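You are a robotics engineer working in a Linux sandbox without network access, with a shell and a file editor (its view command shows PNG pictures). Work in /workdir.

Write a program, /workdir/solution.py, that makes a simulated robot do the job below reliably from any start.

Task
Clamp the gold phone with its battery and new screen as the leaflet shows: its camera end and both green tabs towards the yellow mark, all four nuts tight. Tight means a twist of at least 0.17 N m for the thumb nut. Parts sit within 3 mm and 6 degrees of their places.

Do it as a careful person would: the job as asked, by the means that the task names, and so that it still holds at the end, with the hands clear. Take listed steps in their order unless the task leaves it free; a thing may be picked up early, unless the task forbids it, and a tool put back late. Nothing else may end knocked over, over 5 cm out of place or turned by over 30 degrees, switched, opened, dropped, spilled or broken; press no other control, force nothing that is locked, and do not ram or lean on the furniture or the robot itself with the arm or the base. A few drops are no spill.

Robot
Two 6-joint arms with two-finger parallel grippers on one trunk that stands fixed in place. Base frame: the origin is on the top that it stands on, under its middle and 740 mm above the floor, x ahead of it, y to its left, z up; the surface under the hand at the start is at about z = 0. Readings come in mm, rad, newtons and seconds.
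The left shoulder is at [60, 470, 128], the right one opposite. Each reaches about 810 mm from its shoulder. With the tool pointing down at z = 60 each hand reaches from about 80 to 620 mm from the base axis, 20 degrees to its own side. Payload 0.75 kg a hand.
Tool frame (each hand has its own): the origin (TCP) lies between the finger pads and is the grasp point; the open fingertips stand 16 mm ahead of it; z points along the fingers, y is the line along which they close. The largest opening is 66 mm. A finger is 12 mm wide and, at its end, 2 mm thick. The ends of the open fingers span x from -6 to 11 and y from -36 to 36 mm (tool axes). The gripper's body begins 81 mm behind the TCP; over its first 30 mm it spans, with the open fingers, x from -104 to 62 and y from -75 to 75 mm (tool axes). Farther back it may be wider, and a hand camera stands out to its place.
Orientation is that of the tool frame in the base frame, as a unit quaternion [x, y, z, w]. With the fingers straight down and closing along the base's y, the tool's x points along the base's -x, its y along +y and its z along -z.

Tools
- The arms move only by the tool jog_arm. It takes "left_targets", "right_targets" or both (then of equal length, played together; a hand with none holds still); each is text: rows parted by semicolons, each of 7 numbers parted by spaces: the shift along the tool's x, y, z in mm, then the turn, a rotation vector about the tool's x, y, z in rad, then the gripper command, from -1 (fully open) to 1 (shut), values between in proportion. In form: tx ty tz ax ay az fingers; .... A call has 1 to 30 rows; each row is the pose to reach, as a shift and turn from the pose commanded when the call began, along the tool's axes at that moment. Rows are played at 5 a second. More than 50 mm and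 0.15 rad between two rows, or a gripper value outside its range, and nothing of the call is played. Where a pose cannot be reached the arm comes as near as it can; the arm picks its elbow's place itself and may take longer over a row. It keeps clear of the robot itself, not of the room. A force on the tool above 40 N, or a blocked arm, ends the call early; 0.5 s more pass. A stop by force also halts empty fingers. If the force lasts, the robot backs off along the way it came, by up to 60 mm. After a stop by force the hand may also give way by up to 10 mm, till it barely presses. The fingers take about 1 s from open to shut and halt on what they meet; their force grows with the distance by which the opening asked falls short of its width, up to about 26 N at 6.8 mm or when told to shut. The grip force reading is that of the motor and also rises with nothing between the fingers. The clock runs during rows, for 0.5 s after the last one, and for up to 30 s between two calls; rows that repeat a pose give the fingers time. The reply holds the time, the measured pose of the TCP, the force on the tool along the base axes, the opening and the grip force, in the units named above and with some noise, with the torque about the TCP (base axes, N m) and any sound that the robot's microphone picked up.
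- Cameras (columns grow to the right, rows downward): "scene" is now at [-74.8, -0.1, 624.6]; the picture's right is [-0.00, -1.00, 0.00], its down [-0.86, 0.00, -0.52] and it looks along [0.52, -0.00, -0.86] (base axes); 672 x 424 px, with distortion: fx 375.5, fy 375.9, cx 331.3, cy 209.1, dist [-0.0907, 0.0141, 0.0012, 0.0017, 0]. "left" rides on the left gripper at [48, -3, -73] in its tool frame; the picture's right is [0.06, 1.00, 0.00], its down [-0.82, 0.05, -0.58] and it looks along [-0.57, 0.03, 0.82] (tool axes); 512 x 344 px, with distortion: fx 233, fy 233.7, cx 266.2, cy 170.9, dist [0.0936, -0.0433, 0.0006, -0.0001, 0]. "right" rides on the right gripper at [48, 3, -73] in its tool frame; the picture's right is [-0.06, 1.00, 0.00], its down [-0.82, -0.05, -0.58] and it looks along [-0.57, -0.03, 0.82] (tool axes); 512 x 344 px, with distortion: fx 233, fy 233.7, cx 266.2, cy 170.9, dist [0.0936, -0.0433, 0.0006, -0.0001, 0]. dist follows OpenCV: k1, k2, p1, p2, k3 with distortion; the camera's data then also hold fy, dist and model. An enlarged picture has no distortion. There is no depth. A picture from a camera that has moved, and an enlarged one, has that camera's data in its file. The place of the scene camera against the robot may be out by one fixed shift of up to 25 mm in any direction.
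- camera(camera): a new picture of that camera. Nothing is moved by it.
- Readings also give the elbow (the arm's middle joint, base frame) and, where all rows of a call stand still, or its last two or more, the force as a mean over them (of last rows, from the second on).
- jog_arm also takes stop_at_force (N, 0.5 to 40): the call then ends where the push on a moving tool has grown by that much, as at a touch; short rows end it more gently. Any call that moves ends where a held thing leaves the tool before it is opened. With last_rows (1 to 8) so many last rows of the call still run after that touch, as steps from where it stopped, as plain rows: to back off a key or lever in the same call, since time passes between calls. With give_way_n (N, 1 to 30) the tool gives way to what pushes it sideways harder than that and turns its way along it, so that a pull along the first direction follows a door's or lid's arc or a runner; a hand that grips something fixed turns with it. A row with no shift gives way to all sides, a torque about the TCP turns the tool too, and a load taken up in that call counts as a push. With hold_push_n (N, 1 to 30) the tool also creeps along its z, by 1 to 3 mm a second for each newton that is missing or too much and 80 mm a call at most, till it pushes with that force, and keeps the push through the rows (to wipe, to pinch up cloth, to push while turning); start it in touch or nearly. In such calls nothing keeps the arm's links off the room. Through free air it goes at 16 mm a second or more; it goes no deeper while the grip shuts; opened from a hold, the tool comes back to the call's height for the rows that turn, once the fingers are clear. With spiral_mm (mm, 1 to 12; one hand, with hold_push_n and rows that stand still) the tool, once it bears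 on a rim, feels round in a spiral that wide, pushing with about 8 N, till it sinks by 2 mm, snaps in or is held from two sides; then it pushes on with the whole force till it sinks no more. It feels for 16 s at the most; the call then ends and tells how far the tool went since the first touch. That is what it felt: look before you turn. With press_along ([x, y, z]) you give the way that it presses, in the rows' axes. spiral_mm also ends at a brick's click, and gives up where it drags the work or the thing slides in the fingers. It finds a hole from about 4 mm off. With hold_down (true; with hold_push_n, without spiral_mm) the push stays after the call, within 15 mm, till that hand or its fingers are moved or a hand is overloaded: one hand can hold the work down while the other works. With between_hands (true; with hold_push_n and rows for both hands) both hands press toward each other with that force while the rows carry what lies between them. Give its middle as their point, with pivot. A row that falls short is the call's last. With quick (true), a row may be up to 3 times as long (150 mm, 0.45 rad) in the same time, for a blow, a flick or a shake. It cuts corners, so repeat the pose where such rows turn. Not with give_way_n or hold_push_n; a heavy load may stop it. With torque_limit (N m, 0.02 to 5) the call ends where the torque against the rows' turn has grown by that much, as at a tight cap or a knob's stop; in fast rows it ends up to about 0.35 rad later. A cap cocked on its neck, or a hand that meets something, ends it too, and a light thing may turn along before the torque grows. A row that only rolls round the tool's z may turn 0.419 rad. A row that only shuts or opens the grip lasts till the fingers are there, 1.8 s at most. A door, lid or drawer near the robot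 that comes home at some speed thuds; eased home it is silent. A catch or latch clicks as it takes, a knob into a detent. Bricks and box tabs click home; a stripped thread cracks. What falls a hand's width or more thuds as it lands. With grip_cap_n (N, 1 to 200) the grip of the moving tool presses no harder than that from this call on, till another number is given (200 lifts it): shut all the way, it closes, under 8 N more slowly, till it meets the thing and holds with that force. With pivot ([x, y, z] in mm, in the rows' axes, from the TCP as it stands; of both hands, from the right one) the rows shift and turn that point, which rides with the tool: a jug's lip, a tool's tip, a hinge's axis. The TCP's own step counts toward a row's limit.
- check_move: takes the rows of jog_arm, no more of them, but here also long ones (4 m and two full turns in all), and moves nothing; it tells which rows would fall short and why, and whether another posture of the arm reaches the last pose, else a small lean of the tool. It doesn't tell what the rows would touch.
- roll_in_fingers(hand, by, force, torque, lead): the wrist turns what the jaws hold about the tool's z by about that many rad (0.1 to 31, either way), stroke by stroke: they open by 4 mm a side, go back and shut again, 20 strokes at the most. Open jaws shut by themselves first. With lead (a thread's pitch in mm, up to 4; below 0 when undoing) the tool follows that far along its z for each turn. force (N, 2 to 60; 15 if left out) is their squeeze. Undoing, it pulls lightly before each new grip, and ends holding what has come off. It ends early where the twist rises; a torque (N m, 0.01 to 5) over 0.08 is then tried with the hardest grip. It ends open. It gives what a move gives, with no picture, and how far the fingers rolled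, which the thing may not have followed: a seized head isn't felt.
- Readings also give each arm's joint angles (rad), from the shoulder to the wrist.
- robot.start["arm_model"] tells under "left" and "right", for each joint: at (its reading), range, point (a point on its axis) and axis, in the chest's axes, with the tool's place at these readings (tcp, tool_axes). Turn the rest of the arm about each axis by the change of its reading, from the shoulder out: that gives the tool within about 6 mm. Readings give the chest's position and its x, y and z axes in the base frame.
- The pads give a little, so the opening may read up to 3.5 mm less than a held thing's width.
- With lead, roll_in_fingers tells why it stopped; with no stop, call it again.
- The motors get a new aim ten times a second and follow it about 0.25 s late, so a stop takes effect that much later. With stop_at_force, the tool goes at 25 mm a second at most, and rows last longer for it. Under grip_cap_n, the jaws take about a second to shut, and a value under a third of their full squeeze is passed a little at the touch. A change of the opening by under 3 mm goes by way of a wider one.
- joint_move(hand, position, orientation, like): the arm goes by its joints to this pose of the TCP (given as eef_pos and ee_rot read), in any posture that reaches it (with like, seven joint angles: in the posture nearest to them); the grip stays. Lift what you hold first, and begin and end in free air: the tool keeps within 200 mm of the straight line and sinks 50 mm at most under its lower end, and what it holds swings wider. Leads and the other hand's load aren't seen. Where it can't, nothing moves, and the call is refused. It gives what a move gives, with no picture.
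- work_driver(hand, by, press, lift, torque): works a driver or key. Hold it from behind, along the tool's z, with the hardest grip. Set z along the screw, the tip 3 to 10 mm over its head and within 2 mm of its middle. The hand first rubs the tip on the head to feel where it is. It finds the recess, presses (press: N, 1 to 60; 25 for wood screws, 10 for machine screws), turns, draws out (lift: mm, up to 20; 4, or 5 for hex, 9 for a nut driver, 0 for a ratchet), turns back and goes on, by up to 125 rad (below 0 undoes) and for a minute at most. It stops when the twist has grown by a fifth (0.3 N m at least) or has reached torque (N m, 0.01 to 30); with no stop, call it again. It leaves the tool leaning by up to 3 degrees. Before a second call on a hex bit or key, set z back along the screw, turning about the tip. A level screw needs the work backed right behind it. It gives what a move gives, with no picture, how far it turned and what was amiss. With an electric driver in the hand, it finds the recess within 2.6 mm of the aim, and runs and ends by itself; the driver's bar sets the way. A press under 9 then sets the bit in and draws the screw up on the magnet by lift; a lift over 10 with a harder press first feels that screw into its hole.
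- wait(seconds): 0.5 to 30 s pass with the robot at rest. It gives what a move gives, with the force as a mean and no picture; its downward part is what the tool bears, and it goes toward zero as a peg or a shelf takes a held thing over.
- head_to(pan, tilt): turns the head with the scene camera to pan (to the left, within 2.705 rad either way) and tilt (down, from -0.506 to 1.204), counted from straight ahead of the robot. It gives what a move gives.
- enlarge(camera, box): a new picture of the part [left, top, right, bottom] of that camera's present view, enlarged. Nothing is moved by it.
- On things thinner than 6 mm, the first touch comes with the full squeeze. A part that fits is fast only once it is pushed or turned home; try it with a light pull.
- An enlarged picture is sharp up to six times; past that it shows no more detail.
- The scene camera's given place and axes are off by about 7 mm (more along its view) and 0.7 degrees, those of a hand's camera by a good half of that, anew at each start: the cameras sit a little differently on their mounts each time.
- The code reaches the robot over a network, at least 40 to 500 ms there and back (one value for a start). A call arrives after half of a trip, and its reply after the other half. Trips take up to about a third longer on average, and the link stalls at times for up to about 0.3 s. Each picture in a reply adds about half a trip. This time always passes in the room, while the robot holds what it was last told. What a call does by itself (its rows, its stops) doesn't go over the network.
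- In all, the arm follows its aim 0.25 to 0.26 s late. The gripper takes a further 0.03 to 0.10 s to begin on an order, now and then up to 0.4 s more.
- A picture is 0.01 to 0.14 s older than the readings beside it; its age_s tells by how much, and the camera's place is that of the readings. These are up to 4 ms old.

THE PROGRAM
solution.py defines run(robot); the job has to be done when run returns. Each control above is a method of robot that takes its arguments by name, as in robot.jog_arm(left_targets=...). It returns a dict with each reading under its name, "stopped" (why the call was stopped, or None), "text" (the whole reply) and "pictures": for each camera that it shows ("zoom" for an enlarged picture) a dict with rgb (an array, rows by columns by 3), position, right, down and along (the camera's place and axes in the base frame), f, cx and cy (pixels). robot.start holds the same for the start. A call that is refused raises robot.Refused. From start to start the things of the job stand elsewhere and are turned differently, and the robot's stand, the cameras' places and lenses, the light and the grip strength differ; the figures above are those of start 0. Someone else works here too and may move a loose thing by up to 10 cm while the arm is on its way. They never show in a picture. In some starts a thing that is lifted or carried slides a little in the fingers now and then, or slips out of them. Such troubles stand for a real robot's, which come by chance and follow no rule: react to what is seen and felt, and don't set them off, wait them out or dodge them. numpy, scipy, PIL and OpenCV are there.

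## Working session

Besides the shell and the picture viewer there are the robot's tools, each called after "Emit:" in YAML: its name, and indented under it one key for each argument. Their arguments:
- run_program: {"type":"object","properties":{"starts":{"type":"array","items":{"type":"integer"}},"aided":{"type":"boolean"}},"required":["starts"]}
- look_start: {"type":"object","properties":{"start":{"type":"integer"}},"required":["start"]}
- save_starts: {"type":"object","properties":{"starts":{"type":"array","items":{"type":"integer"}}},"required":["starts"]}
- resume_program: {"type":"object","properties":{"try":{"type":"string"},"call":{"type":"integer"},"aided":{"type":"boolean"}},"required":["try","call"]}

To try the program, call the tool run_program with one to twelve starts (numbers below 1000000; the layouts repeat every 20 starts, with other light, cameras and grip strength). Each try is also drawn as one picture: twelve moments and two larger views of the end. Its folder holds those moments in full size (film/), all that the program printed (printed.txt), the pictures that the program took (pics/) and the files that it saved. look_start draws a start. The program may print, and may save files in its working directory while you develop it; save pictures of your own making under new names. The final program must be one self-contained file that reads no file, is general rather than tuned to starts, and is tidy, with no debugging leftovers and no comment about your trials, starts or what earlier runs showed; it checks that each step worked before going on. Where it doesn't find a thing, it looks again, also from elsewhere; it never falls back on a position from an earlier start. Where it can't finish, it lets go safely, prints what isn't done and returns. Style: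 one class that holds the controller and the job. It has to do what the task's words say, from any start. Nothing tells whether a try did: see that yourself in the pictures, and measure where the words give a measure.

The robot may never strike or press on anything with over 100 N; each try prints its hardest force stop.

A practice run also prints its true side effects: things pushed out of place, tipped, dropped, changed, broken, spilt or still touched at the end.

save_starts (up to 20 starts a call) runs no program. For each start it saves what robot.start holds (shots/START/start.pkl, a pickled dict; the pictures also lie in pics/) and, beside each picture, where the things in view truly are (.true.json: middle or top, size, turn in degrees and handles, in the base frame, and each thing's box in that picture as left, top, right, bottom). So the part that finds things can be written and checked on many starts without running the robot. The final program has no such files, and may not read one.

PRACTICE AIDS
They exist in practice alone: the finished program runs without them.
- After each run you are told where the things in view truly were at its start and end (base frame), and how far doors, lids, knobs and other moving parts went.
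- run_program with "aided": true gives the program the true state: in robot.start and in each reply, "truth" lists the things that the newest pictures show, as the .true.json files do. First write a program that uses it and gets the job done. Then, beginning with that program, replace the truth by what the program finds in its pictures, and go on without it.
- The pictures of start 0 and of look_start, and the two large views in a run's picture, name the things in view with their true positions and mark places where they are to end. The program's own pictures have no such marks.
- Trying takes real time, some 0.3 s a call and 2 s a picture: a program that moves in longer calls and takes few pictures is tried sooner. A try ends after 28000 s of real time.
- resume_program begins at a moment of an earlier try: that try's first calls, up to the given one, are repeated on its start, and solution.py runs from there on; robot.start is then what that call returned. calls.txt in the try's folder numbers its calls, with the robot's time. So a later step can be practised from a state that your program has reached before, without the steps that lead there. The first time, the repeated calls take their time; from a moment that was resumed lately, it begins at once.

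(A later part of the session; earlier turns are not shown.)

```bash
cd /workdir && for s in 73 74 75 78 80 81 82 83 ; do ./sum.sh 28 $s | sed 's/.*|[0-9]* 9[lr][^|]*:[wX~]*v/'$s'/; s/advance no [a-z ]* lies where it can be gripped//g; s/advance dropped//g; s/ s0\.[0-9]*//g; s/|[0-9]* [0-9]*[lr]:w*~*v //g' | cut -c1-620; done; python3 -m tmp.track 28 74 "buffer ring" 600 965 | grep '\]t' | cut -c1-90 | tail -8
```

```text
73 |491 10r t6 L10: ##502 10 [-3. -31. 94.] <503 > S20 |512 10l c1:w~v |535 11r c4 L30: |540 11r c5 L31: ##549 11 [11. 0. 104.] <550 > S20 N567- <567 > S20 N582- <582 > S20 N598- <598 > S20 N612- <612 > S20 N625- <625 > S20 N645+ <645 > S20 |668 11l c2 L16: GAVE UP the cross bar could not be put on END 671 1776s
74 |358 11r c1 L15: |360 11r c2 L14:~v |404 13r L15:~v |427 14r c1 t34:~v |448 15r c2 L30: ##457 15 [-51. 26. 101.] <458 > S19 <551 > S19 <641 > S19 <731 > S20 |773 15l c2 t53 L23: |778 15l c3 t60 L17: <782 advance the buffer ring is not where it was> S20 |865 15r t31 L17: |868 15r t31 L17: <872 advance the buffer ring is not where it was> S19 <965 > GAVE UP the buffer ring could not be put on END 965 1721s
75 |338 10r c1 L15:~v |362 11r c3 stage: |401 12l: ##409 12 [-78. -49. 97.] <410 > S20 |438 13r c1 L15: ##448 13 [50. -30. 97.] <449 > S20 |456 13l c5 stage: |458 13l c5 stage: |471 13l L15:~v |490 14r c3 L30:~v |515 15r c1 L15:~v |534 16r L15:wv |554 17l c2 L30: |559 17r c2 L30:v |580 18r c2 L14: ##590 18 [49. -33. 97.] <591 > S20 |598 18r c1 t17:v |618 19r c2 L15:v END 639 1306s
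78 |381 10l t12 L12: |408 11l t11 L11: ##419 11 [-5. 34. 99.] <420 > S20 |427 11l c3 t37 L37:~v |499 14r c5 t90 L45: |504 14r c1 t146 L10:~v |529 15r c7 t90 L47: |532 15r c1 t149 L10: ##540 15 [-46. 7. 102.] <541 > S20 N554+ <554 > S20 N567+ <567 > S20 N581+ <581 > S20 N587- <587 > S20 N591- <591 > S20 N595- <595 > S20 N599- <599 > GAVE UP the buffer ring could not be put on END 599 1408s
80  S20 |88 1r: ##96 1 [26. -60. 90.] <97 > S20 |103 2l: ##111 2 [24. 65. 94.] <112 > S20 |119 2l c9 t89 L29 stage: |153 3r c3 stage: |215 5l: ##224 5 [-4. 5. 89.] <225 > S20 |231 6l:Xv |282 8l:wX~v |313 9l t9 L9: ##322 9 [0. -1. 79.] <323 > S20 |329 10r t7 L14:~v |352 11r c4 t11 stage: |415 13r c1 L15:~v |438 14l c1 L15: |443 14l c1 L16:~v |465 15r c1 L15:~v |487 16r L15:wv |506 17r c2 L30: <515 seat stopped in row 13 (right hand): the held thing l> S20 |556 17r c2 L30:wv |577 18r c1 L15:v |596 19r c25 t79 L13 stage: |609 19l c4 t90 L45:wv END 630 1345s
81  S20 |103 2r c3 stage: |144 3r c3 stage: |183 4l: ##191 4 [-2. 8. 88.] <192 > S20 |199 4l c1 t14 L14:~v |221 5l: ##230 5 [-6. 7. 87.] <231 > S20 N246+ <246 > S20 |251 6l: |253 6l: ##261 6 [-1. -12. 65.] <262 > S20 |268 7l: ##276 7 [-1. 32. 103.] <277 > S20 |284 7l c8 t9 L9 stage: |297 7l c1: <316 sway_down stopped in row 13 (left hand): the held thi> S20 |322 8l: ##330 8 [3. 44. 104.] <331 > S20 |338 8l c3 t9:~v |364 9l t6: ##372 9 [-1. 1. 80.] <373 > S20 |379 10r c1 L14: |382 10r c1 L15: |385 10r c1 L11:wXw~v |420 11r c6 stage: |479 13r c1 L15:~v |498 14r c3 L30:w~v |520 15r L15:w~v |564 17l: ##574 17 [18. 22
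82 |493 10r: <498 advance the cross bar is not where it was> S20 |526 11r c3 L15:w~v |568 13r: ##578 13 [67. -57. 97.] <579 > S20 |586 13r L15:~v |607 14l c1 L15: ##619 14 [53. 28. 96.] <620 > S19 |713 14l c26 t88 stage: |736 14r c5 t90 L45:~~~Xw~~~X~~~Xw~~~XwXw~~~Xw~~~Xw~~~X~~~Xw~~~X <890 insert the buffer ring does not go in> S20 |903 14l: |906 15r c9 t91 L31 stage: |924 15l c1:~v END 971 2037s
83 |339 11r L15:~v |433 15r t36 L23:~v |478 17r L15:v |517 19r c5 t89 L46:wv END 537 1258s
600 [425,-29,68]t0 [424,31,68]t0 [334,-20,25]t0 [321,-29,68]t0 | ident right  [348. 24. 28
```

```bash
cd /workdir && ls && wc -l src/*.py && cat build.sh && cat src/exp7.py && cat src/wrap.py
```

```text
build.sh
dev.py
exp_head.py
mont.py
pics
runs
shots
solution.py
src
start0
sub.py
sum.sh
tmp
vis0.py
   168 src/a_core.py
   174 src/b_shapes.py
   158 src/c_parts.py
   280 src/d_pictures.py
   355 src/e_control.py
    20 src/exp1.py
    38 src/exp10.py
    33 src/exp11.py
    20 src/exp2.py
    15 src/exp3.py
    11 src/exp4.py
    30 src/exp5.py
    41 src/exp6.py
     1 src/exp7.py
    11 src/exp8.py
    17 src/exp9.py
   146 src/f_survey.py
   157 src/g_plan.py
   390 src/h_job.py
     1 src/keys.py
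    80 src/wrap.py
  2146 total
#!/bin/bash
cd /workdir; cat src/[a-h]_*.py > tmp/final.py
if [ $# = 0 ]; then cp tmp/final.py solution.py; else cat tmp/final.py src/wrap.py "$@" > solution.py; fi
python3 -c "compile(open('solution.py').read(),'solution.py','exec')"
CAP=2100


# ======== dev wrapper
import pickle, time, traceback, base64, zlib
np.set_printoptions(precision=2, suppress=True, linewidth=250)
T00=time.time(); import os
DEV=open('dev.txt','w')
class Logged:
    def __init__(s, robot):
        s.r=robot; s.start=robot.start; s.Refused=robot.Refused; s.f=open('log.pkl','wb'); s.n=0; s.put(('start',{},robot.start))
    def put(s,e):
        r={k:v for k,v in e[2].items() if k!='pictures'}; r['pictures']={k:{a:b for a,b in p.items() if a!='rgb'} for k,p in e[2].get('pictures',{}).items()}
        pickle.dump((e[0],e[1],r),s.f); s.f.flush()
    def __getattr__(s,name):
        def f(**k):
            try: r=getattr(s.r,name)(**k)
            except s.Refused as e:
                s.n+=1; s.put((name,k,{'refused':str(e)})); note(None,'REFUSED',name,e); raise
            s.n+=1; s.put((name,k,r))
            if r.get('stopped'): note(None,'STOPPED',s.n,r['stopped'])
            return r
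        return f
def note(j,*a):
    print(*([f"[{j.robot.n} {j.reading['time_s']:.0f}s {(time.time()-T00)/60:.1f}m]"] if j else []),*[round(float(x),2) if isinstance(x,(float,np.floating)) else x for x in a],file=DEV,flush=True)
def dv(a,b,axes=np.eye(3)): d=deviation(a,b,axes); return np.r_[d[:3],np.degrees(d[3:])].round(1)
def after(name,fn,before=lambda *a,**k:None):
    old=getattr(ClampJob,name)
    def new(j,*a,**k):
        b=before(j,*a,**k)
        try: r=old(j,*a,**k)
        except Setback as e:
            if not getattr(e,'told',0): e.told=1; note(j,'SETBACK in',name,e)
            raise
        fn(j,b,r,*a,**k); return r
    setattr(ClampJob,name,new)
def dump(j):
    d={k:v for k,v in vars(j).items() if k not in('robot','reading','scene','parts','hold','furniture','board','ruled_out')}
    d['parts']=[dict(vars(p),shape=None,step=[s is p.step for s in STEPS].index(True) if p.step else None) for p in j.parts]
    d['hold']=j.hold and dict(vars(j.hold),part=[p is j.hold.part for p in j.parts].index(True))
    d['scene']={k:v for k,v in vars(j.scene).items() if k in('camera','size','centre','focal','distortion')}; d['furniture']=j.furniture[:1]; d['board']=j.board
    return d
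def restore(j,d):
    d=dict(d); d['parts']=[Record(**dict(p,shape=KINDS[p['kind']],step=None if p['step'] is None else STEPS[p['step']])) for p in d['parts']]
    d['hold']=d['hold'] and Record(**dict(d['hold'],part=d['parts'][d['hold']['part']])); d['scene']=Record(**d['scene'])
    d['furniture']=d['furniture']+[body(s,d['origin']) for s in TRUNK]; vars(j).update(d)
STATES=open('states.pkl','wb'); FITS=open('fits.pkl','wb')
def keep(j,*a): j.scene and pickle.dump((j.robot.n,dump(j)),STATES); STATES.flush()
def lean(T): return round(float(np.degrees(np.arccos(-T[2,2]))))
def fitnote(j,T0,fit,hand,part,doubt,slack,axes=np.eye(3),**k):
    note(j,'  sight',part.kind,'score',fit.score,'n',round(fit.count),dv(T0,fit.pose,axes)); sc=hand=='scene'; pickle.dump((j.robot.n,part.kind,T0,fit.pose,j.scene.camera if sc else j.tool(hand)@j.mount[hand],pose((0,0,-900)) if sc else j.tool(hand),9 if sc else j.reading[hand+'_finger_gap'],bool(j.hold),fit.score),FITS); FITS.flush()
after('nudge',lambda j,b,r,p:note(j,'NUDGE',p.kind,r,p.pose[:3,3],p.pose[:3,2]),keep)
after('plan',lambda j,b,m,step:m and note(j,'PLAN',[s is step for s in STEPS].index(True),step.kind,m.hand,'cost',m.cost,'at',apply(inverse(j.origin),m.part.pose[:3,3]).round(),'tilt',180-lean(m.part.pose),'lean',lean(m.part.pose@m.take.spin@m.grip.pose),lean(m.grip.pose),'seat' if m.goal is None else apply(inverse(j.origin),m.goal[:3,3]).round()),keep)
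after('sight',fitnote,lambda j,h,p,*a,**k:p.pose)
after('sight_clamp',lambda j,b,r,h:note(j,'  clamp',dv(np.eye(4),j.clamp)))
after('settle',lambda j,b,r,h,T,*a:note(j,'  settle',r,j.robot.n-b,'miss',j.miss(h,T),'trim',j.trim),lambda j,*a:j.robot.n)
after('feed',lambda j,b,r,*a:note(j,'  sink',bool(r)))
after('standing_off',lambda j,b,r,h,seat:note(j,'  off',r[0],r[1],'F',j.reading[h+'_wrist_force']))
after('sway_down',lambda j,b,r,h,T,*rad:note(j,'  wiggle' if len(rad)>1 else '  sway miss',j.miss(h,T)))
after('identify',lambda j,b,r,c,sh,*a:note(j,'  ident',c,[k for k in KINDS if KINDS[k] is sh][0],apply(inverse(j.origin),apply(r[0].pose,sh.middle)).round(),'up',r[0].pose[2,2],'merit',r[0].merit))
def tq(j,h): return round(float(j.reading[h+'_torque']@forward(h,j.joints(h))[:3,2]),2)
after('roll',lambda j,b,r,h,a,**k:a>0 and note(j,'STROKE' if a>1 else '  turn',h,abs(j.joints(h)[5]-b),'tq',tq(j,h),'gap',j.reading[h+'_finger_gap'],r or '',j.reading['text'][-90:] if 'sound' in j.reading['text'] else ''),lambda j,h,*a,**k:j.joints(h)[5])
after('sight_nut',lambda j,b,r,h,n:note(j,'  nut height',r))
after('tighten',lambda j,b,r,n:note(j,'TIGHT',n.stage),keep)
after('run_down',lambda j,b,r,n:note(j,'TIGHT run',n.stage),keep)
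class Cap(BaseException): pass
CAP=9999
def capped(j,*a):
    if j.reading['time_s']>CAP: raise Cap()
after('advance',lambda *a:None,capped)
after('set_fingers',lambda j,b,r,h,o,**k:note(j,'  fingers',o,'gap',j.reading[h+'_finger_gap'],'force',j.reading[h+'_gripper_force']))
after('survey',lambda j,b,r:note(j,'SURVEY',len(j.parts)))
after('calibrate',lambda j,b,r,h:note(j,'CAL',h,r,len(j.sightings),np.degrees(j.offsets[h]),dv(CAMERA_MOUNT[h],j.mount[h]),inverse(j.origin)[:3,3]))
for _n in ('pick','seat','set_down','insert','advance','let_go'): after(_n,lambda *a,**k:None)
def run(robot):
    j=ClampJob(Logged(robot))
    try: main(j)
    except Cap: print('CAP')
    except Exception: note(j,traceback.format_exc()); print('CRASH',traceback.format_exc()[-300:])
    note(j,'END'); keep(j)
def main(j): j.run()
```

```bash
cd /workdir && cat src/f_survey.py
```

```text
    # ------------------------------------------------------------ finding the parts

    def rested(self, shape, T, eye, riser, piled):
        """The pose slid along the line of sight until the part lies on a riser this high or on whatever is under it."""
        things = [body(CLAMP, self.clamp)] + [body(part.shape, part.pose) for part in self.parts if piled or part.step]
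        for _ in range(3):
            ray, points = apply(T, shape.middle) - eye, apply(raised(T, 30), shape.points)
            fall = min(height_above(points, self.board) - riser, height_above(points, things))
            T = pose(ray / ray[2] * (30 - fall)) @ T
        return T

    def identify(self, camera, shape, place, along=None):
        """The best fit to a close look of a part that stands or leans, in any of its ways, at about this place
        and, if known, along this heading. Also that look."""
        reach, small = shape.radius + 16, shape.small
        view = self.look(camera, place + block((-reach, reach), (-reach, reach), (-15, 15)))
        scale, eye = magnification(view, place), view.camera[:3, 3]
        headings = [a for a in np.arange(0, 360, 10 if small else 4) * DEG
                    if along is None or abs(np.sin(a - along)) < 0.3]
        stances = [(stance, 0.02 if small else 0.1, 0.03 * (k > 0)) for k, stance in enumerate(shape.stances)]
        stances += ([(rot_x(a * DEG), 0.3, 0.1) for a in (25, 55, -25, 150)] if small else
                    [(rot(lean), 0.15, 0.25 * np.linalg.norm(lean)) for lean in LEANS])
        fits = []
        for stance, tilt, doubt in stances:
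            middle = apply(self.rested(shape, pose(place, stance) @ pose(-shape.middle), eye, shape.riser, False),
                           shape.middle)
            wedged = not small and middle[2] > 36
            trials = [pose(middle + depth * unit(middle - eye), rot_z(heading) @ stance) @ pose(-shape.middle)
                      for heading in ([0] if shape.round and abs(stance[2, 2]) > 0.99 else headings)
                      for depth in ((0, 12, 24) if wedged else (0,))]
            free = locate(view, shape, trials, 16 * scale, max(2, scale),
                          (20, 20, 2 if small else 12 if wedged else 6, tilt, tilt, 0.2))
            rests = [self.rested(shape, free.pose, eye, riser, not small) for riser in {shape.riser, 0}]
            fit = max((fit_shape([view], shape, T, (3, 2), (9, 9, 0.5, tilt, tilt, 0.2)) for T in rests),
                      key=lambda fit: fit.merit + 0.005 * fit.pose[2, 3])
            if wedged and free.merit > fit.merit + 0.1:
                fit = free
            fit.merit = (fit.merit - doubt) * min(fit.count / 25, 1)
            fits.append(fit)
            if fit.merit > (0.78 if wedged else 0.7):
                break
        return max(fits, key=lambda fit: fit.merit), view

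    def chart(self, camera):
        """A new picture with a grid of places on the table in it and its pixels' colours."""
        view = self.look(camera)
        board = block(range(-130, 130, 8), range(-390, 390, 8), [9.5])
        board = board[inside(view, project(view, board)) & ~hidden(board, view.camera[:3, 3], view.blockers, 0.7)]
        grey = np.median(sample(view.rgb, project(view, board[None]))[0], axis=0)
        places = level_grid(np.arange(-500, 500, CELL), np.arange(-720, 720, CELL), 15)
        pixels, features = project(view, places), colour_features(view.rgb, grey)
        if self.table is None:
            blue = np.linalg.norm((sample(features, pixels) - TABLE_BLUE) * (1, 1, 0.3), axis=-1) < 0.13
            blue = cv2.morphologyEx(np.uint8(blue & inside(view, pixels)), cv2.MORPH_OPEN, np.ones((9, 9)))
            self.table = cv2.fillConvexPoly(np.zeros_like(blue), cv2.convexHull(cv2.findNonZero(blue)), 1) > 0
            self.walls = walls_round(places[self.table])
        return Record(camera=camera, view=view, grey=grey, places=places, pixels=pixels, features=features)

    def note_part(self, kind, T):
        self.parts.append(Record(kind=kind, shape=KINDS[kind], pose=T, step=None, stage=None, mishaps=0))

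    def search(self, chart, kind, thorough):
        """Look closely at the patches of a part's colour that nothing known explains, till enough are found.
        A thorough search takes in the yellow mark and, as any for a large part does, what is in the clamp."""
        shape, doubtful = KINDS[kind], []
        alike, untried = likeness(chart.features, shape.colour), self.table & inside(chart.view, chart.pixels)
        while self.missing(kind) and len(doubtful) < 7:
            known = [body(part.shape, part.pose) for part in self.parts
                     if not ((thorough or not shape.small) and part.step and part.kind != kind)]
            known += [] if thorough else [body(YELLOW_MARK, self.clamp)]
            free = 1 - cv2.dilate(silhouettes(chart.view, self.furniture + known), np.ones((3, 3)))
            cell, heading = best_patch(sample(alike * free, chart.pixels) * untried, shape.patch, CELL)
            place = chart.places[cell]
            fit, close = self.identify(chart.camera, shape, place, heading if max(shape.patch) > 30 else None)
            despite_glare = shape.round and fit.merit > 0.75
            coloured = despite_glare or 0.12 < colour_share(close, chart.grey, shape, fit.pose) < 1.3
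            fit.merit *= coloured and not self.taken(chart.view, shape, fit)
            if fit.merit > 0.58:
                self.note_part(kind, fit.pose)
            else:
                untried &= np.linalg.norm(chart.places - place, axis=-1) > min(shape.patch) + 6
                doubtful.append(fit)
        for fit in sorted(doubtful, key=lambda fit: -fit.merit):
            if self.missing(kind) and fit.merit > 0.45 and not self.taken(chart.view, shape, fit):
                self.note_part(kind, fit.pose)

    def search_seat(self, chart):
        """A part that slipped out of the fingers over its seat may have dropped into it."""
        step = next(step for step in STEPS if not self.seated(step))
        part = Record(kind=step.kind, shape=KINDS[step.kind], pose=raised(self.clamp @ step.seat, step.lead_in))
        if self.missing(step.kind):
            fit = self.sight(chart.camera, part, 4, SEATED_SLACK)
            coloured = colour_share(chart.view, chart.grey, part.shape, fit.pose) > 0.12
            if coloured and fit.merit > (0.85 if part.shape.riser else 0.6):
                self.note_part(step.kind, fit.pose)

    def missing(self, kind):
        return sum(step.kind == kind for step in STEPS) - sum(part.kind == kind for part in self.parts)

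    def taken(self, view, shape, fit):
        """Whether a known part accounts for what was seen in that direction, or a poor fit there was ruled out."""
        eye = view.camera[:3, 3]
        way = unit(apply(fit.pose, shape.middle) - eye)
        return any(np.linalg.norm(np.cross(apply(part.pose, part.shape.middle) - eye, way))
                   < (12 if part.shape is shape else 0 if part.step else 6)
                   for part in self.parts + (self.ruled_out if fit.merit < 0.75 else []))

    def find_missing(self, chart, thorough):
        if len(self.parts) < len(STEPS):
            self.search_seat(chart)
        for kind in sorted(KINDS, key=lambda kind: -max(KINDS[kind].patch)):
            self.search(chart, kind, thorough)
        return len(self.parts) == len(STEPS)

    def still_there(self, chart, part):
        if self.on_clamp(part):
            fit = self.sight("scene", part, 6, SEATED_SLACK)
            if fit.score < 0.4:
                return False
            part.pose = fit.pose
        in_view = inside(chart.view, project(chart.view, part.pose[:3, 3]))
        return not in_view or colour_share(chart.view, chart.grey, part.shape, part.pose) > 0.1

    def survey(self):
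        """With the hands aside, check that all is where it was and find what is not: first with the head's
        camera, then over the clamp with a hand's, then with the head turned to either side."""
        self.park_both()
        close = self.look("scene", apply(self.stand, block((-95, 95), (-120, 120), (0, 85))), self)
        fit = refit(close, CLAMP, self.stand, 15, (8, 8, 0.05, 0.0005, 0.0005, 0.06))
        self.stand = flattened(fit.pose) if fit.score > 0.5 else self.stand
        self.move_clamp(self.stand)
        chart = self.chart("scene")
        self.forget(*(part for part in self.parts if not part.step and not self.still_there(chart, part)))
        if self.find_missing(chart, False):
            return
        for hand in HANDS:
            self.opening[hand] = MAX_GAP
            for T in self.viewpoints(hand, 2, 190):
                self.travel(hand, T, 40)
                if self.find_missing(self.chart(hand), True):
                    return
        self.park_both()
        self.ruled_out = []
        for pan, tilt in HEAD_AIMS[::-1]:
            if self.find_clamp(pan, tilt) and len(self.parts) < len(STEPS):
                self.find_missing(self.chart("scene"), True)
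```

```bash
cd /workdir && cat src/g_plan.py src/h_job.py
```

```text
    # ------------------------------------------------------------ planning

    def strain(self, hand, T, rise):
        """How awkward it is for the arm to come down to this tool pose from so far above it: by its joints,
        its nearness to its own shoulder, its lean, and how often things went wrong in that pose."""
        if T[2, 2] > -0.55 or abs(T[2, 1]) > 0.65:
            return np.inf
        low, q = self.angles(hand, T), self.angles(hand, backed(T, rise))
        if low is None or q is None or q[2] < 0.42:
            return np.inf
        apart = np.hypot(*(apply(forward(hand, low), (0, 0, -50)) - SHOULDER[hand])[:2])
        excess = np.maximum([1 - q[2], 0.7 - q[4], q[4] - 1.9, abs(q[5]) - 2.4, 192 - apart], 0)
        failures = sum(side == hand and np.hypot(*(T - other)[:2, 3]) < 12 and (T * other)[:3, :3].sum() > 2.97
                       for side, other in self.failed_poses)
        return excess ** 2 @ (9, 6, 10, 4, 0.025) + 0.02 * abs(q[5]) + 7 * (1 + T[2, 2]) + 5 * failures

    def crowding(self, hand, T, opening, obstacles):
        """How near the hand comes to things on its way down to this tool pose."""
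        cost = 0.0
        for height, needed, wanted in ((0, 0.3, 0.3), (4, 1.5, 4.5), (14, 2, 6), (30, 2, 6)):
            for piece, more in zip(self.hand_bodies(hand, backed(T, height), opening), (0, 8)):
                room = min(piece.low[2], clearance(piece, obstacles, wanted + 2 * more))
                if room < needed + more:
                    return np.inf
                cost += 0.15 * max(wanted + 2 * more - room, 0) / (1 + more / 2)
        return cost

    def reaching(self, shape, T, obstacles, rise, slits, floor=-np.inf):
        """A function that gives, for a hand and a grip, the best way to a part at this pose: its cost,
        the part's spin and the fingers' opening (slits: how much wider than the part, the best first)."""
        @lru_cache(None)
        def best(hand, index):
            grip, result = shape.grips[index], Record(cost=np.inf)
            tools = [T @ spin @ grip.pose for spin in shape.spins]
            strains = [self.strain(hand, tool, rise) for tool in tools]
            for k, (rank, slit) in product(np.argsort(strains), enumerate(slits)):
                cost, spin, opening = strains[k] + 0.6 * rank, shape.spins[k], min(grip.width + slit, MAX_GAP)
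                if cost < result.cost - 0.05:
                    cost += self.crowding(hand, raised(tools[k], shortfall(tools[k], floor)), opening, obstacles)
                    if cost < result.cost:
                        result = Record(cost=cost, spin=spin, opening=opening)
            return result
        return best

    def cheapest(self, shape, start, end):
        """The best hand and grip to take a part in one of these ways and set it down in one of those."""
        result = Record(cost=np.inf)
        for hand, (index, grip) in product(HANDS, enumerate(shape.grips)):
            if grip.cost + start(hand, index).cost < result.cost:
                cost = grip.cost + start(hand, index).cost + end(hand, index).cost
                if cost < result.cost:
                    result = Record(cost=cost, hand=hand, grip=grip, take=start(hand, index), leave=end(hand, index))
        return result

    def free_places(self, part):
        """Bare patches of table or board, with room for this part, that both hands reach."""
        shape, places, obstacles = part.shape, [], self.obstacles(part)
        things = [other for other in obstacles if other is not self.board[0]]
        for place in apply(self.origin, block(range(130, 340, 15), range(-120, 121, 20), [0])):
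            disc = place * (1, 1, 0) + prism(circle(shape.radius + 10, count=8), 60, 60)
            heights = [60 - height_above(point[None], self.board) for point in disc[::2]]
            patch = body(make_shape([post(shape.radius, 0, 30, place[:2])]))
            room = clearance(patch, things, 45)
            if np.ptp(heights) < 1 and room > 18:
                reach = max(np.linalg.norm((apply(self.origin, SHOULDER[hand]) - place)[:2]) for hand in HANDS)
                places.append((max(reach, 520) - 3 * room, place * (1, 1, 0) + UP * max(heights[0], 0)))
        chosen = []
        for _, place in sorted(places, key=lambda option: option[0]):
            if all(np.linalg.norm(place - other) > 50 for other in chosen):
                chosen.append(place)
        return chosen[:3]

    def best_move(self, step, leeway):
        """The best move that brings a loose part to the step's seat or, failing that, nearer to it.
        leeway: by how much the fingertips may land too early on what lies beside the part."""
        shape, moves, loose = KINDS[step.kind], [], self.loose(step.kind)
        loose = [part for part in loose if self.on_clamp(part)] or loose
        starts = [self.reaching(shape, raised(part.pose, leeway), self.obstacles(part), 25, (12, 7)) for part in loose]
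        seat = self.reaching(shape, raised(self.clamp @ step.seat, step.lead_in), self.obstacles(), step.entry + 5,
                             (6,), self.clamp[2, 3] + step.floor + leeway)

        def stand_up(hand, index):
            way = shape.grips[index].pose[:3, 2]
            droppable = any(lean[2] @ way < -0.55 for lean, _ in shape.drops)
            return Record(cost=0 if way[2] < -0.55 else 15 if droppable else np.inf)

        def consider(move, part, penalty, goal=None, rest=None):
            move.cost += penalty + part.mishaps
            move.part, move.goal, move.rest, move.leeway = part, goal, rest, leeway
            moves.append(move)

        def best():
            return min(moves, key=lambda move: move.cost, default=Record(cost=np.inf))

        def stage(part, start, penalty, goal, rest):
            obstacles = self.obstacles(part)
            move = self.cheapest(shape, start, self.reaching(shape, goal, obstacles, 25, (10,)))
            if move.cost + penalty < best().cost:
                onward = seat if rest[2, 2] > 0.5 else stand_up
                move.cost += self.cheapest(shape, self.reaching(shape, rest, obstacles, 25, (12,)), onward).cost
            consider(move, part, penalty, goal, rest)

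        for part, start in zip(loose, starts):
            consider(self.cheapest(shape, start, seat), part, 0)
            for u, v in QUARTERS if shape.riser and best().cost > 3 and not self.on_clamp(part) else ():
                nudged = part.pose @ pose((7 * u, 20 * v, 0))
                stage(part, start, 2, nudged, nudged)
        for (lean, stance), (part, start) in product(shape.landings, zip(loose, starts)):
            upright, rise, tipped = stance[2, 2] > 0.5, stance[2, 2] - part.pose[2, 2], (lean != stance).any()
            penalty = 3 + 2 * tipped + (0 if upright else 12 if rise > 0.5 else 20)
            if best().cost < penalty + 0.5 or rise < (0.5 if tipped and upright else -0.3):
                continue
            for place in self.free_places(part):
                for heading in turns(1 if shape.round and upright and not tipped else 12):
                    stage(part, start, penalty, *(standing(shape, place, heading @ turn) for turn in (lean, stance)))
                if best().cost < penalty + 3:
                    break
        return best()

    def plan(self, step):
        moves = (self.best_move(step, leeway) for leeway in (0, 2.5, 6))
        return next((move for move in moves if move.cost < np.inf), None)

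    def pushes(self, part, obstacles):
        """Ways for a part to slide downhill or into the open: the direction, how far it can go and where the
        fingertips start, behind the part or, to drag a small one, on its top."""
        small = part.shape.small
        points, middle = apply(part.pose, part.shape.points), apply(part.pose, part.shape.middle)
        for turn in turns(24 if small else 4):
            way = flattened(part.pose)[:3, :3] @ turn[:, 0]
            rooms = [clearance(body(part.shape, pose(way * run + UP * 1.5) @ part.pose), obstacles, 0)
                     for run in range(30)]
            run = np.argmax(np.r_[rooms, -np.inf] < rooms[0] - 1)
            ahead, slope = (points - middle) @ way, part.pose[:3, 2] @ way * part.pose[2, 2]
            if slope > 0.2 or run == 30 and slope > -0.1:
                rear, top = ahead.min(), points[ahead < ahead.min() + 3, 2].max()
                starts = [(rear - margin, 0, top - depth, -margin - depth) for margin in (10, 6) for depth in (8, 4)]
                starts += [(0, aside, points[:, 2].max() - 2.5, 10 + abs(aside)) for aside in (0, 6, -6) if small]
                for along, aside, height, cost in starts:
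                    place = middle * (1, 1, 0) + way * along + np.cross(UP, way) * aside + UP * height
                    yield Record(place=place, way=way, run=run + 5, behind=along < 0, cost=0.2 * cost - 40 * slope)

    def best_nudge(self, part):
        """The best hand and poses to push a part with the shut fingers."""
        obstacles, result = self.obstacles(part), Record(cost=np.inf)
        leans = (0, 8, -8, 15, -15, 30, -30, 45, -45)
        for push, hand, heading, lean in product(self.pushes(part, obstacles), HANDS, turns(8), leans):
            start = pose(push.place, heading @ pointing_down(0, lean * DEG)) @ pose(-PAD)
            cost = push.cost + self.strain(hand, start, 25)
            if cost < result.cost:
                gap = clearance(body(fingers(0), start), [body(part.shape, part.pose)], 15)
                end = pose(push.way * (max(gap, 0) + push.run)) @ start
                cost += self.strain(hand, end, 25) + sum(self.crowding(hand, T, 0, obstacles) for T in (start, end))
                if cost < result.cost and (gap > 1 or not push.behind):
                    result = Record(cost=cost, hand=hand, start=start, end=end)
        return result

    # ------------------------------------------------------------ handling a part

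    def loose(self, kind):
        return [part for part in self.parts if part.kind == kind and not part.step]

    def forget(self, *parts):
        self.parts = [other for other in self.parts if all(other is not part for part in parts)]

    def sight(self, camera, part, doubt, slack, **options):
        """Fit a part, which may lie so many mm from where it is thought to, to a new picture."""
        room = body(part.shape, part.pose)
        view = self.look(camera, block(*zip(room.low - doubt, room.high + doubt)), part)
        return refit(view, part.shape, part.pose, doubt, slack, **options)

    def on_clamp(self, part):
        return (abs(apply(inverse(self.clamp) @ part.pose, part.shape.middle) - UP * 70) < (75, 100, 50)).all()

    def sight_clamp(self, hand):
        """Locate the clamp from where the hand is, which takes up what is left of the arm's errors."""
        view, slack = self.look(hand, but=self), (1.5, 1.5, 0.7, 0.004, 0.004, 0.012)
        fit = fit_shape([view], CLAMP, self.stand, (5, 3, 2, 1.5), slack)
        if fit.score < 0.6:
            fit = max(fit, refit(view, CLAMP, self.stand, 5, slack), key=lambda fit: fit.score)
        if fit.score < 0.35:
            raise Setback("the clamp can't be made out")
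        self.move_clamp(fit.pose)

    def move_clamp(self, T):
        for part in self.parts:
            if part.step:
                part.pose = T @ inverse(self.clamp) @ part.pose
        self.clamp = T

    def holds(self, hand, width):
        return -4.5 < self.reading[f"{hand}_finger_gap"] - width < 2.5

    def check_hold(self, hand):
        """See how the part sits in the fingers now."""
        hold, tool = self.hold, self.tool(hand)
        if not self.holds(hand, hold.width):
            raise Setback(f"the {hold.part.kind} has slipped")
        hold.part.pose = tool @ hold.pose
        fit = self.sight(hand, hold.part, 8, (2, 0.7, 2, 0.02, 0.15, 0.02), axes=tool[:3, :3])
        if fit.score < 0.35:
            raise Setback(f"the {hold.part.kind} can't be made out in the fingers")
        hold.part.pose, hold.pose = fit.pose, inverse(tool) @ fit.pose

    def rise(self, hand):
        self.trim = np.zeros(3)
        self.glide(hand, self.near(hand, raised(self.tool(hand), HOVER)), step=12)

    def inspect(self, move):
        """Look at a loose part from above; False if what is seen calls for a new plan."""
        hand, part, grip = move.hand, move.part, move.grip.pose
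        part.pose, self.opening[hand] = part.pose @ move.take.spin, move.take.opening
        planned = part.pose @ grip
        self.travel(hand, self.near(hand, backed(planned, HOVER)))
        slack = (8, 8, 1.5 if part.shape.small else 5, 0.08, 0.08, 0.1)
        fit = self.sight(hand, part, 16, slack, either_way=True)
        if fit.score < 0.65 and not part.shape.riser:
            self.forget(part)
            other, view = self.identify(hand, part.shape, apply(part.pose, part.shape.middle))
            if other.merit > max(fit.score + 0.05, 0.58) and not self.taken(view, part.shape, other):
                self.note_part(part.kind, other.pose)
                return False
            self.parts.append(part)
        if fit.score < 0.45:
            self.forget(part)
            self.ruled_out.append(part)
            raise Setback(f"the {part.kind} is not where it was")
        part.pose, target = fit.pose, fit.pose @ grip
        cost = self.crowding(hand, raised(target, move.leeway + 1), move.take.opening, self.obstacles(part))
        return cost + self.strain(hand, target, 25) < move.take.cost + 2 and steps_between(planned, target, 4) < 2.5

    def pick(self, move):
        hand, part, grip = move.hand, move.part, move.grip
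        target = part.pose @ grip.pose
        self.glide(hand, self.near(hand, backed(target, 25)), backed(target, 5), step=12, rest=False)
        self.settle(hand, target, 1.3, 0.8)
        if np.linalg.norm(self.miss(hand, target)) > move.leeway + 5:
            raise Setback(f"the hand does not get to the {part.kind}")
        self.set_fingers(hand, 0, grip_cap_n=part.shape.force)
        for _ in range(2):
            if self.reading[f"{hand}_finger_gap"] < grip.width / 2 and part.pose[2, 3] > 4:
                part.pose, target = raised(part.pose, -4), raised(target, -4)
                self.set_fingers(hand, move.take.opening)
                self.glide(hand, target, step=3)
                self.set_fingers(hand, 0)
        if not self.holds(hand, grip.width):
            self.set_fingers(hand, move.take.opening)
            self.forget(part)
            raise Setback(f"the fingers do not meet the {part.kind} as they should")
        tool = self.tool(hand)
        self.hold = Record(hand=hand, part=part, width=grip.width, source=part.pose, taken=tool,
                           pose=inverse(tool) @ part.pose)
        self.hold.pose[1, 3] -= apply(self.hold.pose @ grip.pose, PAD)[1]
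        self.glide(hand, raised(target, 25), step=10, rest=False)
        with suppress(Setback):
            self.check_hold(hand)

    def release(self, hand, opening):
        part = self.hold.part
        part.pose, self.hold = self.tool(hand) @ self.hold.pose, None
        self.set_fingers(hand, opening)
        self.rise(hand)

    def set_down(self, hand, goal, tool, opening):
        """Put the held part at its goal; if it has turned too far in the fingers, as low from this tool pose."""
        self.travel(hand, self.near(hand, raised(tool, 25)))
        with suppress(Setback):
            self.check_hold(hand)
        points, target = self.hold.part.shape.points, goal @ inverse(self.hold.pose)
        if self.strain(hand, target, 5) == np.inf:
            target = raised(tool, apply(goal, points)[:, 2].min() - apply(tool @ self.hold.pose, points)[:, 2].min())
        with suppress(Setback):
            self.glide(hand, self.near(hand, raised(target, 25)), raised(target, 5), step=10, rest=False)
            self.glide(hand, raised(target, -0.7), step=3)
        self.release(hand, opening)

    def nudge(self, part):
        """Push a part that no grip can reach to where one may; False if that can't be done either."""
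        for looked in (False, True):
            move = self.best_nudge(part)
            if move.cost == np.inf:
                return False
            hand, self.opening[move.hand] = move.hand, 0
            self.travel(hand, self.near(hand, raised(move.start, 25 if looked else HOVER)))
            if not looked:
                fit = self.sight(hand, part, 12, (8, 8, 5, 0.08, 0.08, 0.1))
                if fit.score < 0.55:
                    return False
                part.pose = fit.pose
        self.settle(hand, raised(move.start, 10), 1.3, 1.0, 4)
        with suppress(Setback):
            self.glide(hand, move.start, move.end, step=2.5)
        self.rise(hand)
        return True

    def standing_off(self, hand, seat):
        """How far the held part's middle lies from where the seat has it, and how high its highest point."""
        self.check_hold(hand)
        part = self.hold.part
        points = np.vstack([part.shape.middle, part.shape.points])
        offsets = apply(part.pose, points) - apply(seat, points)
        return offsets[0], offsets[:, 2].max()

    def feed(self, hand, step, seat, floor, target):
        """Lower the held part, which is over its seat, as far as the fingers can follow; False if it catches."""
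        drop = max(shortfall(target, floor), step.lead_in)
        first, enters = max(step.entry - 5, drop - 1), drop < step.entry - 2
        self.glide(hand, raised(target, first), step=3)
        if enters and self.miss(hand, target)[2] > first + 2:
            self.sway_down(hand, raised(target, first - 2), 1.3, 2.2, 1.0)
        middle, top = self.standing_off(hand, seat)
        astray = 2.8 if self.hold.part.shape.small else 6
        if top > first + 2.8 or np.hypot(*middle[:2]) > astray or abs(middle[:2]).max() > 1.1 and not enters:
            return False
        for push in (1, 2, 3) if first > drop else ():
            target = raised(target, (seat @ inverse(self.hold.pose) - target)[2, 3])
            drop = max(shortfall(target, floor), step.lead_in)
            self.sway_down(hand, raised(target, drop - push), 0.7 if self.hold.part.shape.small else 1.3)
            middle, top = self.standing_off(hand, seat)
            if middle[2] < drop + 2 + push and top < max(step.entry - 6, drop + 2.5):
                return np.hypot(*middle[:2]) < astray
            downhill, across = (self.hold.part.pose @ inverse(seat))[:3, 2], target[:3, 1]
            target = pose(np.clip(15 * downhill - 0.6 * across * (middle @ across), -1, 1) * (1, 1, 0)) @ target
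        return first <= drop

    def insert(self, hand, step, spin):
        """Feed the held part into its seat; each time that it catches, draw back and aim a little aside."""
        limit = np.inf
        for aside in SEEK:
            seat, floor = self.clamp @ step.seat @ spin, self.clamp[2, 3] + step.floor
            target = seat @ inverse(self.hold.pose)
            strain = self.strain(hand, raised(target, step.lead_in), step.entry - step.lead_in)
            if strain > limit:
                raise Setback(f"the {step.kind} has turned too far in the fingers")
            limit = min(limit, strain + 1.5)
            if shortfall(target, floor) < step.entry - 2:
                target = pose(aside) @ target
            above = max(step.entry, shortfall(target, floor)) + 2.5
            self.settle(hand, raised(target, above), 0.5, 1.0, 4)
            if self.feed(hand, step, seat, floor, target):
                return
            tilt = angle_between(self.hold.part.pose[:3, 2], seat[:3, 2])
            self.glide(hand, raised(target, above + 1.5 + tilt * self.hold.part.shape.radius), step=6)
            with suppress(Setback):
                self.sight_clamp(hand)
        raise Setback(f"the {step.kind} does not go in")

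    def seat(self, move, step):
        """Carry the held part to the clamp, put it in and check how it sits."""
        hand, part, spin = move.hand, move.part, move.leave.spin

        def tool(spin):
            return self.clamp @ step.seat @ spin @ inverse(self.hold.pose)

        self.travel(hand, self.near(hand, raised(tool(spin), step.entry + 14)))
        self.check_hold(hand)
        if self.angles(hand, raised(tool(spin), step.entry + 3)) is None or self.angles(hand, tool(spin)) is None:
            raise Setback(f"the {step.kind} has turned too far in the fingers")
        self.sight_clamp(hand)
        self.insert(hand, step, spin)
        self.release(hand, move.leave.opening)
        part.pose = raised(self.clamp @ step.seat @ spin, step.lead_in)
        fit = self.sight(hand, part, 6, SEATED_SLACK, either_way=not part.shape.round)
        if fit.score < 0.45:
            raise Setback(f"the {step.kind} can't be made out in its seat")
        part.pose = fit.pose
        if not self.seated(step):
            raise Setback(f"the {step.kind} does not sit as it should")

    def seated(self, step):
        """The part that belongs to the step, if any; one that was last seen at the step's seat counts."""
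        for part in self.parts:
            if part.step is step:
                return part
        shape = KINDS[step.kind]
        for part, spin in product(self.loose(step.kind), shape.spins):
            seat = raised(self.clamp @ step.seat @ spin, step.lead_in)
            middle = apply(part.pose, shape.middle) - apply(seat, shape.middle)
            heights = (apply(part.pose, shape.points) - apply(seat, shape.points))[:, 2]
            turn = np.linalg.norm(deviation(seat, part.pose)[3:])
            limits = (3.5, 5, 0.2) if shape.round else (2.5, 3, 0.07)
            if np.less((np.hypot(*middle[:2]), heights.max(), turn), limits).all():
                part.pose, part.step, part.stage = seat, step, STARTED if step.lead_in else IN_PLACE
                return part
        return None

    # ------------------------------------------------------------ turning a nut

    def nut_grip(self, hand, nut):
        """The tool's pose on a nut, with the wrist wound back; it leans only if the stud is far away."""
        T = pose(nut.pose[:3, 3] + UP * (TIP + 3.5), pointing_down())
        pull = (self.near(hand, T, 596) - T)[:3, 3]
        T[:3, :3] = swing(UP, UP * HAND_LENGTH + pull) @ T[:3, :3]
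        q = solve_joints(hand, inverse(self.origin) @ T)
        return T @ pose(turn=rot_z(-STROKE / 2 - SIDE[hand] * q[5]))

    def reach_nut(self, nut):
        """Bring the nearer hand over a nut."""
        hand = min(HANDS, key=lambda hand: np.linalg.norm(apply(self.origin, SHOULDER[hand]) - nut.pose[:3, 3]))
        self.opening[hand] = NUT_OPENING
        self.travel(hand, self.near(hand, raised(self.nut_grip(hand, nut), 25)))
        return hand

    def sight_nut(self, hand, nut):
        """How far above its seat the nut still is."""
        fit = self.sight(hand, nut, 6, (2, 2, 4, 0.02, 0.02, 0.02))
        offset = (fit.pose - self.clamp @ nut.step.seat)[:3, 3]
        if fit.score < 0.4 or np.hypot(*offset[:2]) > 7:
            nut.step = None
            raise Setback("the thumb nut can't be made out on its stud")
        nut.pose = pose(fit.pose[:3, 3])
        return offset[2]

    def grip_nut(self, hand, nut):
        target = self.nut_grip(hand, nut)
        miss = self.miss(hand, target)
        if np.hypot(*miss[:2]) > 1.8 or abs(miss[2]) > 2.2:
            self.settle(hand, target, 1.2, 1.5, 4)
        self.set_fingers(hand, 0, grip_cap_n=200)
        if not self.holds(hand, NUT_WIDTH):
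            self.set_fingers(hand, NUT_OPENING)
            raise Setback("the fingers do not meet the thumb nut as they should")

    def free_nut(self, hand, stopped):
        """Open the fingers and wind the wrist back."""
        self.opening[hand] = NUT_OPENING
        if stopped:
            self.roll(hand, 0)
            self.stay(hand)
        self.roll(hand, -SIDE[hand] * self.command[hand][5] - STROKE / 2)

    def run_down(self, nut):
        """Turn a nut down its stud, stroke by stroke, until it meets its ring."""
        hand = self.reach_nut(nut)
        height = self.sight_nut(hand, nut)
        for _ in range(14):
            self.grip_nut(hand, nut)
            if height > nut.step.lead_in - 1:
                self.glide(hand, raised(self.nut_grip(hand, nut), -2), step=3)
            stopped = self.roll(hand, STROKE, torque_limit=0.15)
            self.free_nut(hand, stopped)
            height = self.sight_nut(hand, nut)
            if stopped and height < 2.5:
                nut.stage = IN_PLACE
                break
        else:
            nut.step, nut.pose = None, self.sight(hand, nut, 6, SEATED_SLACK, either_way=True).pose
        self.rise(hand)

    def tighten(self, nut):
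        """Turn a nut on, a little at a time, until the twist is well over what is asked and the wrist's friction."""
        hand, twists = self.reach_nut(nut), [0]
        if self.sight_nut(hand, nut) < 3:
            self.grip_nut(hand, nut)
            while len(twists) <= 16 and twists[-1] < AMPLE_TWIST and self.holds(hand, NUT_WIDTH):
                self.roll(hand, 0.06)
                twists.append(-forward(hand, self.joints(hand))[:3, 2] @ self.reading[f"{hand}_torque"])
            self.set_fingers(hand, NUT_OPENING)
        nut.stage = TIGHT if max(twists) > ENOUGH_TWIST else STARTED
        self.rise(hand)

    # ------------------------------------------------------------ the job

    def get_ready(self):
        self.park_both()
        if not any(self.find_clamp(pan, tilt) and self.find_furniture() for pan, tilt in HEAD_AIMS):
            raise Setback("the clamp is not found")
        for hand in HANDS:
            if not (self.calibrate(hand) or self.calibrate(hand)):
                raise Setback(f"the {hand} hand's camera does not make out the clamp")
        self.survey()

    def let_go(self):
        """Put back what is held, if it still is."""
        hold = self.hold
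        if hold:
            self.set_fingers(hold.hand, 0)
            hold.part.mishaps += 1
            if self.reading[f"{hold.hand}_finger_gap"] > 2.5:
                self.set_down(hold.hand, hold.source, hold.taken, hold.width + 10)
            else:
                self.hold = None
                self.forget(hold.part)

    def advance(self, step):
        """Make one move towards a step's end."""
        part = self.seated(step)
        if part is None:
            move = self.plan(step)
            if move is None:
                loose = self.loose(step.kind)
                any(self.nudge(part) for part in loose)
                self.forget(*loose)
                raise Setback(f"no {step.kind} lies where it can be gripped")
            if self.inspect(move) and not self.seated(step):
                self.pick(move)
                if move.goal is None:
                    self.seat(move, step)
                else:
                    goal = move.goal @ move.leave.spin
                    self.set_down(move.hand, goal, goal @ inverse(self.hold.pose), move.leave.opening)
                    move.part.pose = move.rest
        elif part.stage == STARTED:
            self.run_down(part)
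        elif part.stage == IN_PLACE and step.lead_in:
            self.tighten(part)

    def reached(self, step, stage):
        return any(part.step is step and part.stage >= stage for part in self.parts)

    def carry_out(self, step, stage, tries=16):
        upset = False
        for _ in range(tries):
            try:
                self.aim = None
                if upset:
                    self.let_go()
                    self.survey()
                    upset = False
                self.advance(step)
            except (Setback, self.robot.Refused) as setback:
                print(f"Trying again: {setback}.")
                self.failed_poses += [self.aim] if self.aim else []
                upset = True
            if self.reached(step, stage):
                return
        raise Setback(f"the {step.kind} could not be put on")

    def run(self):
        work = [(step, IN_PLACE) for step in STEPS] + [(step, TIGHT) for step in STEPS if step.lead_in]
        try:
            self.get_ready()
            for step, stage in work:
                self.carry_out(step, stage)
        except (Setback, self.robot.Refused) as setback:
            print(f"Giving up: {setback}.")
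        for finish in (self.let_go, self.park_both):
            with suppress(Setback, self.robot.Refused):
                finish()
        left = [("tighten a " if stage == TIGHT else "put on a ") + step.kind
                for step, stage in work if not self.reached(step, stage)]
        print(f"Not done: {', '.join(left)}." if left else "The phone is clamped and all four nuts are tight.")


def run(robot):
    ClampJob(robot).run()
```

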